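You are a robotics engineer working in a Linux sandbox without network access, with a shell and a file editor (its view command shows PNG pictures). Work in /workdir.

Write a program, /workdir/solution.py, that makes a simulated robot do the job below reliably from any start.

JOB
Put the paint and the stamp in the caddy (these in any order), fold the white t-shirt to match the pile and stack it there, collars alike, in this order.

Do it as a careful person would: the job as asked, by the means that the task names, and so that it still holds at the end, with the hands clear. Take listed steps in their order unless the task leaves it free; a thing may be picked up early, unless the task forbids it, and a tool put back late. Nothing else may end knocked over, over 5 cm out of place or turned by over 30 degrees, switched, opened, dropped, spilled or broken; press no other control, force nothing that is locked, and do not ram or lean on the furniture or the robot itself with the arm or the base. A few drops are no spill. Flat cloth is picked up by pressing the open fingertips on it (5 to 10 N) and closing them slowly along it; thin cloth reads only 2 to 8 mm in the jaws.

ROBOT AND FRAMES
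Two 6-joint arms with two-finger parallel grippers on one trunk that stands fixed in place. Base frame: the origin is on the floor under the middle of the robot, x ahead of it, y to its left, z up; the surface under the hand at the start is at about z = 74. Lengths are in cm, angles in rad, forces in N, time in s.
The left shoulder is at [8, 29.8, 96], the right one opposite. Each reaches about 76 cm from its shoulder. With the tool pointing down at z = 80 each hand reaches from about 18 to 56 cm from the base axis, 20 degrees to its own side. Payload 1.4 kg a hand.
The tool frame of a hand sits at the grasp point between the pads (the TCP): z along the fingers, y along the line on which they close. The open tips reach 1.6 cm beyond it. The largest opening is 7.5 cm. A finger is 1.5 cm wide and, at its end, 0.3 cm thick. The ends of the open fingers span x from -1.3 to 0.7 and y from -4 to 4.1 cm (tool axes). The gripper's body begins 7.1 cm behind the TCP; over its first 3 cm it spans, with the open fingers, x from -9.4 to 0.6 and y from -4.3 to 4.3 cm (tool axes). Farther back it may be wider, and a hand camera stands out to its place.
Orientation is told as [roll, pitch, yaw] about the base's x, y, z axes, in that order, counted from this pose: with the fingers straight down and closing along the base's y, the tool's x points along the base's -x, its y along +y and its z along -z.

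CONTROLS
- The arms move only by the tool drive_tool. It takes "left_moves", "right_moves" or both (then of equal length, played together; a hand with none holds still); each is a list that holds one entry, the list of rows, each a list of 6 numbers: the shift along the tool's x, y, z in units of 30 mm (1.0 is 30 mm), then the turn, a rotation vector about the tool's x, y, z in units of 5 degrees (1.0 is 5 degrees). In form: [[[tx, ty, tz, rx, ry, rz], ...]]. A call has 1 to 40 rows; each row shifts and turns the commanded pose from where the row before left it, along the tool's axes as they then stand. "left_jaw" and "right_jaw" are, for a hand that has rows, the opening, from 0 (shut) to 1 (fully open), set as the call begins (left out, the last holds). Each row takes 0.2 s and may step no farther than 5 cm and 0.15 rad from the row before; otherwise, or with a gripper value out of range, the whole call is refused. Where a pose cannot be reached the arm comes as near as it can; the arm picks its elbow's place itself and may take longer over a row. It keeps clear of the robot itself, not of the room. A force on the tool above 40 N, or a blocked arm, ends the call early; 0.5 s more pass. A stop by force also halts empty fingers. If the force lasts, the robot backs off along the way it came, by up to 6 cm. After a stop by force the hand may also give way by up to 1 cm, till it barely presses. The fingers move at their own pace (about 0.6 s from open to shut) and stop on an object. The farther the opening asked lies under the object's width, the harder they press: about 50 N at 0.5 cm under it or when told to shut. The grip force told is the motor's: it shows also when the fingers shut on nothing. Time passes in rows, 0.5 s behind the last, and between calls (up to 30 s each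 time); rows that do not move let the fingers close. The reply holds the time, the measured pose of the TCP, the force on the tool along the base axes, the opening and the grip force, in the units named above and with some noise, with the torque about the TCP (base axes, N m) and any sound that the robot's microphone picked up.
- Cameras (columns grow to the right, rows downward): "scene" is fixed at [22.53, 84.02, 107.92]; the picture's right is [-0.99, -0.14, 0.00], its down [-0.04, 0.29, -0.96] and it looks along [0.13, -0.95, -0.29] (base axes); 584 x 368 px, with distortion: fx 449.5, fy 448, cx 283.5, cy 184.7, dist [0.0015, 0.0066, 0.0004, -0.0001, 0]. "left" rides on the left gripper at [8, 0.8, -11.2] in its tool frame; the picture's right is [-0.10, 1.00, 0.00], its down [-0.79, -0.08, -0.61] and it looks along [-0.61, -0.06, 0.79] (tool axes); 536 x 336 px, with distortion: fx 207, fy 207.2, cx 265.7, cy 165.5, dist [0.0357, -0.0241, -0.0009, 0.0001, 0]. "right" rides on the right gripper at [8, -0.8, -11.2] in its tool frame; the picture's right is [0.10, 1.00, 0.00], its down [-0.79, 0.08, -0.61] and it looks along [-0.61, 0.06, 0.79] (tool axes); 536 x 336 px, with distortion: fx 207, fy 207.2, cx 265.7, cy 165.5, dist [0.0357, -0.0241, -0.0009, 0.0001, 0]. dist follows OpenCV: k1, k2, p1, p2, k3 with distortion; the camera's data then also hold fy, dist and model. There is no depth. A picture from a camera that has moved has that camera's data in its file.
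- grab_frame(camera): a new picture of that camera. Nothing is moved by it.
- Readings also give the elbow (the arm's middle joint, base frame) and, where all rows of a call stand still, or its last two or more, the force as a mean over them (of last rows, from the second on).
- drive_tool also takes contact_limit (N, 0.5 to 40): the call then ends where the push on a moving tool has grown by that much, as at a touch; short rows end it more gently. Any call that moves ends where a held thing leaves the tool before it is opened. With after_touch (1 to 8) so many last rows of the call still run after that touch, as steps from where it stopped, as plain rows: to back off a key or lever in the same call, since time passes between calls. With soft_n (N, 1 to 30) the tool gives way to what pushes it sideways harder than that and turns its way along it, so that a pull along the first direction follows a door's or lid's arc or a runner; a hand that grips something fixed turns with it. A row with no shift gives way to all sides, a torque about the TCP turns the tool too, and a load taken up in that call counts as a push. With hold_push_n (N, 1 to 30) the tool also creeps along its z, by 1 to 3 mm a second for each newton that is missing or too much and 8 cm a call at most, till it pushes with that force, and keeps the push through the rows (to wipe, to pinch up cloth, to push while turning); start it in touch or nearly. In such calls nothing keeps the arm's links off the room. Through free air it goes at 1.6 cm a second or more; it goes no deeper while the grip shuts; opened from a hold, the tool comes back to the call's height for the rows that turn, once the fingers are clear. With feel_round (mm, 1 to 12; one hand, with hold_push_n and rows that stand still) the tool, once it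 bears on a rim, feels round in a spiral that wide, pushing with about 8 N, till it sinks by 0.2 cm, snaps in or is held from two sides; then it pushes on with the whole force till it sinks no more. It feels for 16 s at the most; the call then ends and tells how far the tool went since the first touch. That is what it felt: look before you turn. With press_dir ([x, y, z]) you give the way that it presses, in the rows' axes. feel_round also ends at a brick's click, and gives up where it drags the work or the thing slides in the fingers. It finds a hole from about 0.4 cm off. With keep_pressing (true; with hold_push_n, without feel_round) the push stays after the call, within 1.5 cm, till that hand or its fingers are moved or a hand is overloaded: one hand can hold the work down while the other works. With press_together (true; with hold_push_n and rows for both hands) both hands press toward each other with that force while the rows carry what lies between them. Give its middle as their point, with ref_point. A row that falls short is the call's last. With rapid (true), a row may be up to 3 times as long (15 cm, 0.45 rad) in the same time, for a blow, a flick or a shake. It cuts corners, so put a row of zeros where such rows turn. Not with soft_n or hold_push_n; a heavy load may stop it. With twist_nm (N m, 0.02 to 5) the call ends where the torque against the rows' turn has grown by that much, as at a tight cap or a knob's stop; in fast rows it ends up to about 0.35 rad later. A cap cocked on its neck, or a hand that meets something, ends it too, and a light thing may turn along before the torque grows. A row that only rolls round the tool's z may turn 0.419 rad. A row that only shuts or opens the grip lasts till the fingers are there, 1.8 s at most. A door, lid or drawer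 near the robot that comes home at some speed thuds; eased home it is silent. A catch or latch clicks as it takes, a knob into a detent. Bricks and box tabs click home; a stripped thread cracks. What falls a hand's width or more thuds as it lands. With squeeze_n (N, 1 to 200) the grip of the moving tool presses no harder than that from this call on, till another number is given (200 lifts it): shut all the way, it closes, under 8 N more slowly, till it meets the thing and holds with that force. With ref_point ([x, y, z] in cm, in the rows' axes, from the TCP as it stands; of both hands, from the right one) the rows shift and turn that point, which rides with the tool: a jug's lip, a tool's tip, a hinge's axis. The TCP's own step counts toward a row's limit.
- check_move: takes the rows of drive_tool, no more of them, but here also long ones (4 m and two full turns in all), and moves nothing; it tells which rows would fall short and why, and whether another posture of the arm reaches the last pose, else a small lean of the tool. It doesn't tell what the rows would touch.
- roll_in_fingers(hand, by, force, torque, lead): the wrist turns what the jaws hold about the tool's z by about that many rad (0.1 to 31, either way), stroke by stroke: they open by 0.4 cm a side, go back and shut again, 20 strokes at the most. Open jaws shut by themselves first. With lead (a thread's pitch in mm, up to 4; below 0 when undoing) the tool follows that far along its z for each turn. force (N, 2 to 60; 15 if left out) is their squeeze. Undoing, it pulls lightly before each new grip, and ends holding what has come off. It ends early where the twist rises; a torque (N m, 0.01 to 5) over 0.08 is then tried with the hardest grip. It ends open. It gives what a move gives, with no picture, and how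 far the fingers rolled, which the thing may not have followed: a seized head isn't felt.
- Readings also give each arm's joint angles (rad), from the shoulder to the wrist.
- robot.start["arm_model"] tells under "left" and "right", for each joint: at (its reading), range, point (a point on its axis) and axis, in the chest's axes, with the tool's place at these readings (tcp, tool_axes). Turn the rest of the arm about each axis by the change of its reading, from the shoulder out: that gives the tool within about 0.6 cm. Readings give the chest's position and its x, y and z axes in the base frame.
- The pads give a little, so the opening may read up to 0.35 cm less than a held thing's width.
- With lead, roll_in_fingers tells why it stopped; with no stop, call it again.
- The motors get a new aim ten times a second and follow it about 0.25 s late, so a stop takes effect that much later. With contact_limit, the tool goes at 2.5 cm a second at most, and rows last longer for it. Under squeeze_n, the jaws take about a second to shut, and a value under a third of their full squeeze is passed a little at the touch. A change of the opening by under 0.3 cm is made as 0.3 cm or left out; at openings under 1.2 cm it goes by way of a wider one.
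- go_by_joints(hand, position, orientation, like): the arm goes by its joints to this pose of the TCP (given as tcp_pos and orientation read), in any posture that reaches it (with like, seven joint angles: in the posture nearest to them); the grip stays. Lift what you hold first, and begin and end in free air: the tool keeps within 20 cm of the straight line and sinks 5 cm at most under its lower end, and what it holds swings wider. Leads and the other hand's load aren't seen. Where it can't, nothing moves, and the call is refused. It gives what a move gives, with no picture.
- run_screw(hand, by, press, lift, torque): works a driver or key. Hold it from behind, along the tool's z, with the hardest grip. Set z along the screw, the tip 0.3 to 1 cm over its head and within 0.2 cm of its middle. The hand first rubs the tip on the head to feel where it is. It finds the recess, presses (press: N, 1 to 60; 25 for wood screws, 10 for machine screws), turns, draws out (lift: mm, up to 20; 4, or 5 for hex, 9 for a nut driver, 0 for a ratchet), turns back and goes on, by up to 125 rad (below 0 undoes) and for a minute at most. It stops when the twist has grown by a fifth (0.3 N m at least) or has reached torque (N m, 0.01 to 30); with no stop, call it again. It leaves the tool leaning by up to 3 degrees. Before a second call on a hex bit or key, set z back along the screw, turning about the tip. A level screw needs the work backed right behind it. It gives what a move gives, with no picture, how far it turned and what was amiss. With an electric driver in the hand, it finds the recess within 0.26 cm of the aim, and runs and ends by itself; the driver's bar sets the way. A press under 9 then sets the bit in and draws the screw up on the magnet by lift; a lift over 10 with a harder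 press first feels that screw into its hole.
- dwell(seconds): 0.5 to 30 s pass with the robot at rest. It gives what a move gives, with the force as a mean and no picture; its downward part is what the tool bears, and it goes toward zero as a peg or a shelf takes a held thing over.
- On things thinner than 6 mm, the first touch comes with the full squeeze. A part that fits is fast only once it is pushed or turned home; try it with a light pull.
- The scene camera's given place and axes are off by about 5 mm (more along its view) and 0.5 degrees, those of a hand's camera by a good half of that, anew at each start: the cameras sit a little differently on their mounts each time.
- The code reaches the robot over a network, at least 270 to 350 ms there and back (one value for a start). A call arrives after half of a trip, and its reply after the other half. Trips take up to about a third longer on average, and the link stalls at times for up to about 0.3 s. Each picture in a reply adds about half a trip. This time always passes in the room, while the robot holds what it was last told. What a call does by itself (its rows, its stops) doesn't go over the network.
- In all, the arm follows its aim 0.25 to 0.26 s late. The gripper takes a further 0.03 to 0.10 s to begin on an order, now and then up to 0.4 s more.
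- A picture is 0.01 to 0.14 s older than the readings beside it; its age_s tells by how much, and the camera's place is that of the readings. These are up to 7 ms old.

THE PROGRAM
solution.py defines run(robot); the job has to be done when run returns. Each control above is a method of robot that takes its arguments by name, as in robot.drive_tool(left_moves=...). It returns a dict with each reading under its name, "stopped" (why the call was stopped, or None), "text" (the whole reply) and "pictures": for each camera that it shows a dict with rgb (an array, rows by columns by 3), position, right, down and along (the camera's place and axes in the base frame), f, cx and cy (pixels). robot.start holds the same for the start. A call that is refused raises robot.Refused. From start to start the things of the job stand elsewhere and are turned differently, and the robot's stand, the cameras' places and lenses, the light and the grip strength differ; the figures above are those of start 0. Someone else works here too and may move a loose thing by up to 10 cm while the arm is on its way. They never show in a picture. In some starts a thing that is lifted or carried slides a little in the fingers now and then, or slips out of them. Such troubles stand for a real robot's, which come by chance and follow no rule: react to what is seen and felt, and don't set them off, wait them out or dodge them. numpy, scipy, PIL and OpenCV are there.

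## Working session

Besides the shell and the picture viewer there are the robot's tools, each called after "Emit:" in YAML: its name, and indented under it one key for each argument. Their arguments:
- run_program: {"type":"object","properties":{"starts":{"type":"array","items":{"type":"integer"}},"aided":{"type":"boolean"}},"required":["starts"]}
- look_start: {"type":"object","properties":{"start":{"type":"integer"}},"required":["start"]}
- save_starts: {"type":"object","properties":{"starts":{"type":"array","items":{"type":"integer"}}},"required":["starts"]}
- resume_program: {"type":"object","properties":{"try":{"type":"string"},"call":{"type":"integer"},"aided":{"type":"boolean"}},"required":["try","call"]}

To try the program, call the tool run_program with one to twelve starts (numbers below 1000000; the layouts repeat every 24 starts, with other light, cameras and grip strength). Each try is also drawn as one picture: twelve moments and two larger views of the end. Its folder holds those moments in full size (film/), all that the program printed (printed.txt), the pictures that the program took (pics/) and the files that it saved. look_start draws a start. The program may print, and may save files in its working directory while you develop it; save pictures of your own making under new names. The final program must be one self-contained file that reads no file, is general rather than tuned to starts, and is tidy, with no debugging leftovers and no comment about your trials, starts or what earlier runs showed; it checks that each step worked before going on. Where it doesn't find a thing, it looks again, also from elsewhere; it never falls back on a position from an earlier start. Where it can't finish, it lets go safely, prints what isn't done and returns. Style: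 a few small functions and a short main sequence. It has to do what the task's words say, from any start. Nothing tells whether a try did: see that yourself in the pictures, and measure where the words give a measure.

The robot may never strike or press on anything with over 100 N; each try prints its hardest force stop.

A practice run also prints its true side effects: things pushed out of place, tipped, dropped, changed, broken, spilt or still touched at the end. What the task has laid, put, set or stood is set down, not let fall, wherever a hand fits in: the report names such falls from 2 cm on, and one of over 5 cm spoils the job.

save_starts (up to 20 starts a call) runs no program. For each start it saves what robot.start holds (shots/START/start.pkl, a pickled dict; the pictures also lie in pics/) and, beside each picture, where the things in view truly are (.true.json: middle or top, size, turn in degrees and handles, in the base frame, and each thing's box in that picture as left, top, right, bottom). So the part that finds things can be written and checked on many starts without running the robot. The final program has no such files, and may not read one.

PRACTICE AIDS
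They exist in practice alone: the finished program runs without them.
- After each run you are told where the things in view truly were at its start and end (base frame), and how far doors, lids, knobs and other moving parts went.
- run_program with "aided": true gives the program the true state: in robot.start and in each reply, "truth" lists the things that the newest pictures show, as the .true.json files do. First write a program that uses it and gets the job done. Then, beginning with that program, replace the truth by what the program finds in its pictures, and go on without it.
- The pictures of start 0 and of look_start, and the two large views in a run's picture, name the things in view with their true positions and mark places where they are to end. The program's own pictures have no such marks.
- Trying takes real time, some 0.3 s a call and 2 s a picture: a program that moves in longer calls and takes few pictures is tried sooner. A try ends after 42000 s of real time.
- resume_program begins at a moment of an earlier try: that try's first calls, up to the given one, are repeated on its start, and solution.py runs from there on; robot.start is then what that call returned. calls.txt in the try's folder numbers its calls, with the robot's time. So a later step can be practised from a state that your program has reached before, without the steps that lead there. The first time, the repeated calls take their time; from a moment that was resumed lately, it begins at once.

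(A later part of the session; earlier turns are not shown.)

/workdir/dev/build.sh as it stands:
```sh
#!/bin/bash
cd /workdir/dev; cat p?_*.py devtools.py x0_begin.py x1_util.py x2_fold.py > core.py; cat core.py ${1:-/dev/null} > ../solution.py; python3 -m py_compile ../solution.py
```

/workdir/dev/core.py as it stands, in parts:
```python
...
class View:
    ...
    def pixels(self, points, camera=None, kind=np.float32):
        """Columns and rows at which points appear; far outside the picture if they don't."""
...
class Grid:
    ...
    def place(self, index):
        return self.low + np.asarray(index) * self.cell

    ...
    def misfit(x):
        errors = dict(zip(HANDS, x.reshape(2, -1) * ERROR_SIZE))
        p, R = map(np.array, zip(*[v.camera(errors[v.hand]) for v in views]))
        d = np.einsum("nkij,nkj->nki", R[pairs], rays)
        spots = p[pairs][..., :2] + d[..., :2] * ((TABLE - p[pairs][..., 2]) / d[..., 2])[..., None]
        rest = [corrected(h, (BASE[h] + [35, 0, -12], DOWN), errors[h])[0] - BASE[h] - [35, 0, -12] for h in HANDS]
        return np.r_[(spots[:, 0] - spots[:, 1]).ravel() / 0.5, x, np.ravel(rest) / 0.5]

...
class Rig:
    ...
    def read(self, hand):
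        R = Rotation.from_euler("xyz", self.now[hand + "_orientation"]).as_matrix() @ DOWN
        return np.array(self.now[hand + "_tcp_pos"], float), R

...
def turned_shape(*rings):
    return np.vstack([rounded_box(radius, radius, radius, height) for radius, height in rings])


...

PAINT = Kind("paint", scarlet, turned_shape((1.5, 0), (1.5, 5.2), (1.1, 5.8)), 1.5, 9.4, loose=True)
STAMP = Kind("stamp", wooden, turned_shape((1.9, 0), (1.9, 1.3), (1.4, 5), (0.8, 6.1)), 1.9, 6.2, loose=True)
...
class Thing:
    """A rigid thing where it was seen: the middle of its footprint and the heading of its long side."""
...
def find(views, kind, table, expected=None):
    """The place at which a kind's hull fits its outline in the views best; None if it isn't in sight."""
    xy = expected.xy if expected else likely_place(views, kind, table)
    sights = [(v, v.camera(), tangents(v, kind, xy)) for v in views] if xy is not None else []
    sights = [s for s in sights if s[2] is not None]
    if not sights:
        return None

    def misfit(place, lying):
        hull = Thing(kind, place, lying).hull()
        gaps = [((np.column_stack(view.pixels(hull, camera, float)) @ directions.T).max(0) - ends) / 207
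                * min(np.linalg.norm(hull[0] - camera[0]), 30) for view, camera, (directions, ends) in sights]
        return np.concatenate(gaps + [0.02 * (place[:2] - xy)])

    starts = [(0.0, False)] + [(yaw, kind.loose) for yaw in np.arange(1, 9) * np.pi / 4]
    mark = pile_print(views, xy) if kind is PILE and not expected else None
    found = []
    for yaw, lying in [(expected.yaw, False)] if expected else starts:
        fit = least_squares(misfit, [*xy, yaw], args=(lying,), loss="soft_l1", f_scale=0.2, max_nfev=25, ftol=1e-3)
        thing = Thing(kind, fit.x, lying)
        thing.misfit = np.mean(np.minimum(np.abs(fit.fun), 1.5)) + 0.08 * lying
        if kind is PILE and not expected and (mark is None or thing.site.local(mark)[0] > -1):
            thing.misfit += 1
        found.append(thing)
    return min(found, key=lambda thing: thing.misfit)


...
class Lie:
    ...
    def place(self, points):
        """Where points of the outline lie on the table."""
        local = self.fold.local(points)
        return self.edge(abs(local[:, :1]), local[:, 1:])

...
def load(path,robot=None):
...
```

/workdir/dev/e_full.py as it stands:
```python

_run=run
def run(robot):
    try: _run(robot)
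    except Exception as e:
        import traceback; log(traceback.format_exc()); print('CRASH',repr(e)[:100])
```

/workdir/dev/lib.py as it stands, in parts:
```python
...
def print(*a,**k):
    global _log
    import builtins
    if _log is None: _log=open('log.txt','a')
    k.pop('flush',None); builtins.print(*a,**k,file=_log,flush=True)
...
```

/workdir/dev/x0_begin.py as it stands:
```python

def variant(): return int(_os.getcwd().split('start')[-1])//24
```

```bash
cd /workdir/dev; python3 - <<'E'
import cv2,numpy as np
R='/workdir/runs/'
T=[cv2.resize(cv2.imread(R+n)[80:-80,80:-80],(480,480),interpolation=cv2.INTER_CUBIC) for n in ('026_start232/f16.png','029_start232/f19.png','030_start232/f19.png')]
S=[cv2.resize(cv2.imread(R+n),(720,454)) for n in ('026_start232/s6.png','030_start232/s6.png')]
cv2.imwrite('v.png',np.vstack([np.hstack(T),np.hstack(S)]))
E
grep -n "def half\|def halve\|def fold_half" -A22 ../runs/026_start232/solution.py | head -50; tail -42 ../runs/030_start232/solution.py; sed -E 's/ g[0-9.]+//g; s/ +/ /g' ../runs/029_start232/log.txt | grep -E "grip"|cut -c1-170
```

```text
    plan=take_pair(rig,[(e,yaw) for e in ends],width)
    mid=(ends[0]+ends[1])/2
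    P=lambda *pts:{h:[(*(xy+pull*unit(xy-mid)+u*out),z) for u,z in pts] for h,(xy,R) in plan.items()}
    yaws={h:yaw_of(R) for h,(xy,R) in plan.items()}
    sweep(rig,P((-0.5*drop,0.7*drop+2),(-drop-1,drop+2)),yaws,lean=0.1,step=3,pressing=True)
    snap(rig,'scene',f's{rig.robot.n}'); log('HUNG',rig.robot.shirt()['own_corners'])
    sweep(rig,P((-0.6*drop-2,0.5*drop+1),(-4,2.5),(over,0.8)),yaws,lean=0.1,slant=-slant*out,step=2.5,pressing=True)
    snap(rig,'scene',f's{rig.robot.n}')
    rig.grip({h:2.2 for h in HANDS},rows=1)
    rig.move({h:[(rig.pose(h)[0]+np.r_[0.5*out,2],rig.pose(h)[1]),raised(h,(rig.pose(h)[0]+np.r_[0.5*out,0],rig.pose(h)[1]),TABLE+8)] for h in HANDS})
def frame(sh,t):
    C=named(t); hem=(C['h']+C['H'])/2; site=Site(hem,heading(C['n']-hem))
    for _ in range(2):
        L=site.local(sh.cells); lo=np.percentile(L[abs(L[:,1])<13,0],0.7); m=[]
        for a in(5,20):
            b=L[abs(L[:,0]-lo-a)<1.5,1]; m.append(site(lo+a,(b.max()+b.min())/2))
        site=Site(m[0],heading(m[1]-m[0]))
    return site
def run(robot):
    rig,views,t=resumed(robot,'026_start232/f16'); Q=queue(); sg=1
    log('mounts',[(v.hand,v.mount[0]) for v in views])
    sh=Sight(rig,views,t['centre'],1.0); site=Site((45,-2.6),np.pi)
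    L=site.local(sh.cells); band=L[L[:,0]<L[:,0].min()+3.5,1]; site=Site(site(0,(band.min()+band.max())/2),site.angle)
    p=Q['p']; L=site.local(sh.cells)*[1,sg]; band=L[abs(L[:,1]-p)<0.7,0]; out=sg*site.aside; log(site.origin,band.min(),band.max())
    ends=[site(band.min()+Q['inset'][0],sg*p),site(band.max()-Q['inset'][1],sg*p)]
    plan=take_pair(rig,[(e,site.angle+np.pi/2*(not Q.get('ridge'))) for e in ends],Q['w'],leeway=0.3)
    mid=(ends[0]+ends[1])/2
    P=lambda *pts:{h:[(*(xy+Q.get('pull',0.3)*unit(xy-mid)+u*out),z) for u,z in pts] for h,(xy,R) in plan.items()}
    yaws={h:yaw_of(R) for h,(xy,R) in plan.items()}
    sweep(rig,P((-6,16),(0,33)),yaws,lean=0.1,step=4,pressing=True)
    snap(rig,'scene',f's{rig.robot.n}'); log('HUNG',rig.robot.shirt()['own_corners'])
    sweep(rig,P(Q['path'][0]),yaws,lean=0.1,step=3,pressing=True)
    snap(rig,'scene',f's{rig.robot.n}'); log('HUNG',rig.robot.shirt()['own_corners'])
    sweep(rig,P(*Q['path'][1:]),yaws,lean=0.1,step=2.5,pressing=True)
    snap(rig,'scene',f's{rig.robot.n}'); log('HUNG',rig.robot.shirt()['own_corners'])
    rig.aim={h:rig.read(h) for h in HANDS} if Q.get('relax') else rig.aim
    rig.grip({h:Q.get('open',2.6) for h in HANDS},rows=1)
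    rig.move({h:[raised(h,(rig.pose(h)[0]+np.r_[Q.get('wipe',0)*unit(xy-mid),0],rig.pose(h)[1]),TABLE+z) for z in(4,11)] for h,(xy,R) in plan.items()})
    snap(rig,'scene',f's{rig.robot.n}'); rig.travel({h:parked(h) for h in HANDS})
    vs=look_at(rig,mid-9*out,(0.0,)); cv2.imwrite(f's{rig.robot.n}.png',vs[0].lens['rgb'][:,:,::-1])
    sh=Sight(rig,vs,mid-9*out,1.5); t=draw(rig,sh,f'f{rig.robot.n}')
    r=cv2.minAreaRect(sh.cells.astype('f4')); print('RECT',np.round(r[0],1),np.round(r[1],1),round(r[2]),'fill',round(sh.area/np.prod(r[1]),2),'top',t['top_z'],t['own_corners'],t['neck'])
#4 t=433.3 w=31 take_pair/pinch/grip | l [ 36.07 -10.65 76.48] F[-0.7, 1.5, 6.9] o0.34 | r [ 54.52 -11.81 76.05] F[-0.4, -1.1, 8.5] o0.29
#12 t=448.3 w=177 grip | l [34.82 -9.94 76.87] F[-1.0, 2.3, 0.9] o2.62 | r [ 55.38 -11.3 77.09] F[-0.8, 0.4, 1.9] o2.56
```

View /workdir/dev/v.png

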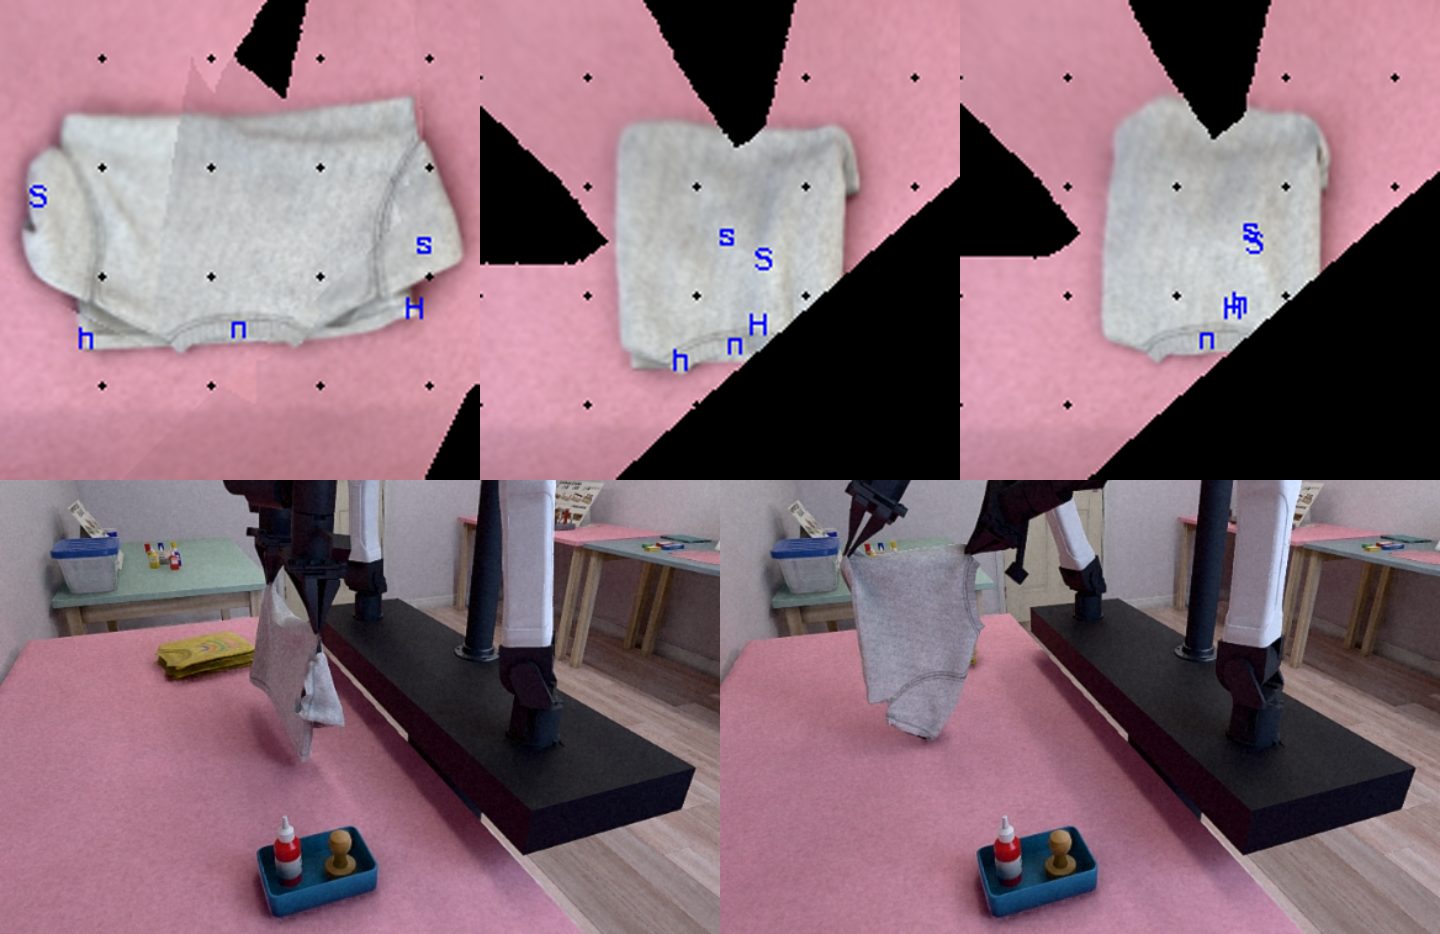

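```bash
cd /workdir/dev; python3 - <<'E'
s=open('p5_things.py').read()
s=s.replace("turned_shape((1.5, 0), (1.5, 5.2), (1.1, 5.8))","turned_shape((1.5, 0), (1.5, 4.0), (1.5, 5.2), (1.1, 5.8))")
old=s[s.index("    def misfit(place, lying):"):s.index("    starts = [(0.0, False)]")]
new='''    def misfit(place, lying):
        """The outline may be that of the upper part alone, as the caddy hides the foot of what stands in it."""
        hull, upper, gaps = Thing(kind, place, lying).hull(), kind.hull[:, 2] >= 3.5 * kind.loose, []
        for view, camera, (directions, ends) in sights:
            beyond = np.column_stack(view.pixels(hull, camera, float)) @ directions.T - ends
            whole, part = beyond.max(0), beyond[upper].max(0)
            gaps.append(np.where(abs(whole) < abs(part), whole, part) * min(np.linalg.norm(hull[0] - camera[0]), 30) / 207)
        return np.concatenate(gaps + [0.02 * (place[:2] - xy)])

'''
s=s.replace(old,new); open('p5_things.py','w').write(s)
E
./build.sh e_full.py; cat > t25.py <<'E'
exec(open('/workdir/dev/core.py').read())
import glob,sys,re
T={32:[(40.7,6.8),(26,11.7),(52.3,10.8),(49.8,16.2)],33:[(34.3,15.9),(36.1,.7),(56.6,15.1),(53.1,10.5)],34:[(46.1,4.1),(34.5,.4),(55.5,13.5),(52,19.2)],37:[(22.7,13.7),(34.7,4),(50.3,17.8),(45.4,15.1)],27:[(25,-18.2),(37.1,-11.1),(63.9,-8.6),(58.9,-5.4)],
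30:[(34.8,4.7),(48.7,-.8),(61.8,41.1),(59.4,35.9)],38:[(50.2,8.3),(25.5,17),(63.8,38),(58.2,36.1)],39:[(37.4,14.3),(27.7,6.9),(48.9,54.3),(44.5,59.3)],44:[(54.1,24.9),(29.6,18.5),(53.1,57.2),(47.9,53.6)],46:[(53.1,-24.8),(46.7,-27.4),(51.4,-64.9),(52.4,-58.9)]}
for d,t in T.items():
    fs=sorted(glob.glob(f'/workdir/runs/032_start{d}/v/*.pkl')); last=[load(f) for f in fs[-4:]]; rig=last[-1].rig
    first=[load(f) for f in fs[:19]]
    for v in first: v.rig=rig
    out=[]
    for vs,k,tr in [(first,PAINT,0),(first,STAMP,1),(last[:2],PAINT,2),(last[2:],PAINT,2),(last[:2],STAMP,3),(last[2:],STAMP,3)]:
        th=find(vs,k,rig.table); out.append('None' if not th else f'{np.round(th.xy-t[tr],1)} {th.misfit:.2f}{"L"*th.lying}')
    print(d,*out,sep=' | ')
E
python3 t25.py
```

```text
32 | [-0.3  0.1] 0.17 | [-0.4  0.2] 0.12 | [-0.1  0.2] 0.20 | [0.  0.3] 0.15 | [-0.2  0.2] 0.22 | [0.2 0.4] 0.18
33 | [-0.3 -0. ] 0.16 | [-0.2 -0.1] 0.12 | [-0.1 -0.1] 0.18 | [-0.1  0.1] 0.13 | [-0.1 -0.4] 0.21 | [-0.1 -0.1] 0.16
34 | [-0.3 -0. ] 0.15 | [-0.4 -0.1] 0.13 | [-0.1 -0.1] 0.17 | [-0.1  0.1] 0.13 | [-0.2 -0. ] 0.22 | [0.1 0.3] 0.18
37 | [-0.3  0.3] 0.21 | [-0.4 -0. ] 0.15 | [-0.1  0.1] 0.22 | [0.  0.4] 0.15 | [-0.   0.3] 0.23 | [-0.1  0.4] 0.18
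27 | [-0.6 -0.4] 0.21 | [-0.4 -0.2] 0.14 | [-0.2  0. ] 0.15 | [-0.3  0.2] 0.15 | [-0.1 -0.2] 0.22 | [0.  0.2] 0.21
30 | [-0.4 -0.1] 0.20 | [-0.3 -0.1] 0.09 | [-0.2  0.1] 0.16 | [-0.1  0.2] 0.13 | [0.2 0.1] 0.23 | [0.1 0.1] 0.22
38 | [-0.2 -0. ] 0.15 | [-0.5  0.1] 0.14 | [-0.2  0.1] 0.18 | [-0.1  0.4] 0.19 | [0.1 0.2] 0.29 | [0.3 0.3] 0.31
39 | [-0.4  0.2] 0.18 | [-0.4  0.2] 0.13 | [-0.3  0.3] 0.24 | [-0.3  0.6] 0.22 | [-0.3  0.3] 0.20 | [-0.1  1.1] 0.23
44 | [-0.3 -0.1] 0.11 | [-0.4  0.2] 0.14 | [-0.1  0.2] 0.20 | [-0.1  0.5] 0.15 | [-0.1  0.1] 0.25 | [-0.   0.4] 0.18
46 | [-0.2 -0.3] 0.15 | [-0.1 -0.2] 0.10 | [ 0.2 -0.4] 0.23 | [ 0.4 -0.1] 0.17 | [ 0.1 -0.5] 0.33 | [ 0.8 -0.2] 0.23
```

```bash
cd /workdir/dev; ls; wc -l p?_*.py; cat build.sh; cat e_full.py
```

```text
M0.pkl
M1.pkl
M17.pkl
M18.pkl
M19.pkl
M4.pkl
P0.pkl
P1.pkl
P17.pkl
P19.pkl
P4.pkl
__pycache__
ba.py
ba2.py
ba3.py
ba4.py
ba5.py
build.sh
caps.pkl
col.py
coll.pkl
coll2.pkl
core.py
crop.py
devtools.py
dry.py
dry2.py
e1.py
e10.py
e11.py
e12.py
e2.py
e3.py
e4.py
e5.py
e6.py
e7.py
e8.py
e9.py
e_full.py
each.py
err.py
gaps.npy
lay.py
layouts.pkl
lib.py
m0.png
m1.png
m2.png
m3.png
m4.png
m5.png
mm.py
mo.py
mont.py
mont2.py
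old
p1_geom.py
p2_vision.py
p3_rig.py
p4_survey.py
p5_things.py
p6_stow.py
p7_cloth.py
p8_shirt.py
p9_plan.py
pa_move.py
pb_fold.py
pc_main.py
plank.py
q_shape.py
queue.json
rows.py
scenes.pkl
seq.sh
sheet.py
states.pkl
t1.py
t10.py
t11.py
t12.py
t13.py
t14.py
t15.py
t16.py
t17.py
t18.py
t19.py
t2.py
t20.py
t21.py
t22.py
t23.py
t24.py
t25.py
t3.py
t4.py
t5.py
t6.py
t7.py
t8.py
t9.py
tex.py
top.png
top.py
true_poses.pkl
v.png
v1.png
v2.png
x0_begin.py
x1_util.py
x2_fold.py
  140 p1_geom.py
  250 p2_vision.py
  242 p3_rig.py
   30 p4_survey.py
  158 p5_things.py
  154 p6_stow.py
  166 p7_cloth.py
  134 p8_shirt.py
  153 p9_plan.py
  152 pa_move.py
  212 pb_fold.py
   44 pc_main.py
 1835 total
#!/bin/bash
cd /workdir/dev; cat p?_*.py devtools.py x0_begin.py x1_util.py x2_fold.py > core.py; cat core.py ${1:-/dev/null} > ../solution.py; python3 -m py_compile ../solution.py

_run=run
def run(robot):
    try: _run(robot)
    except Exception as e:
        import traceback; log(traceback.format_exc()); print('CRASH',repr(e)[:100])
```

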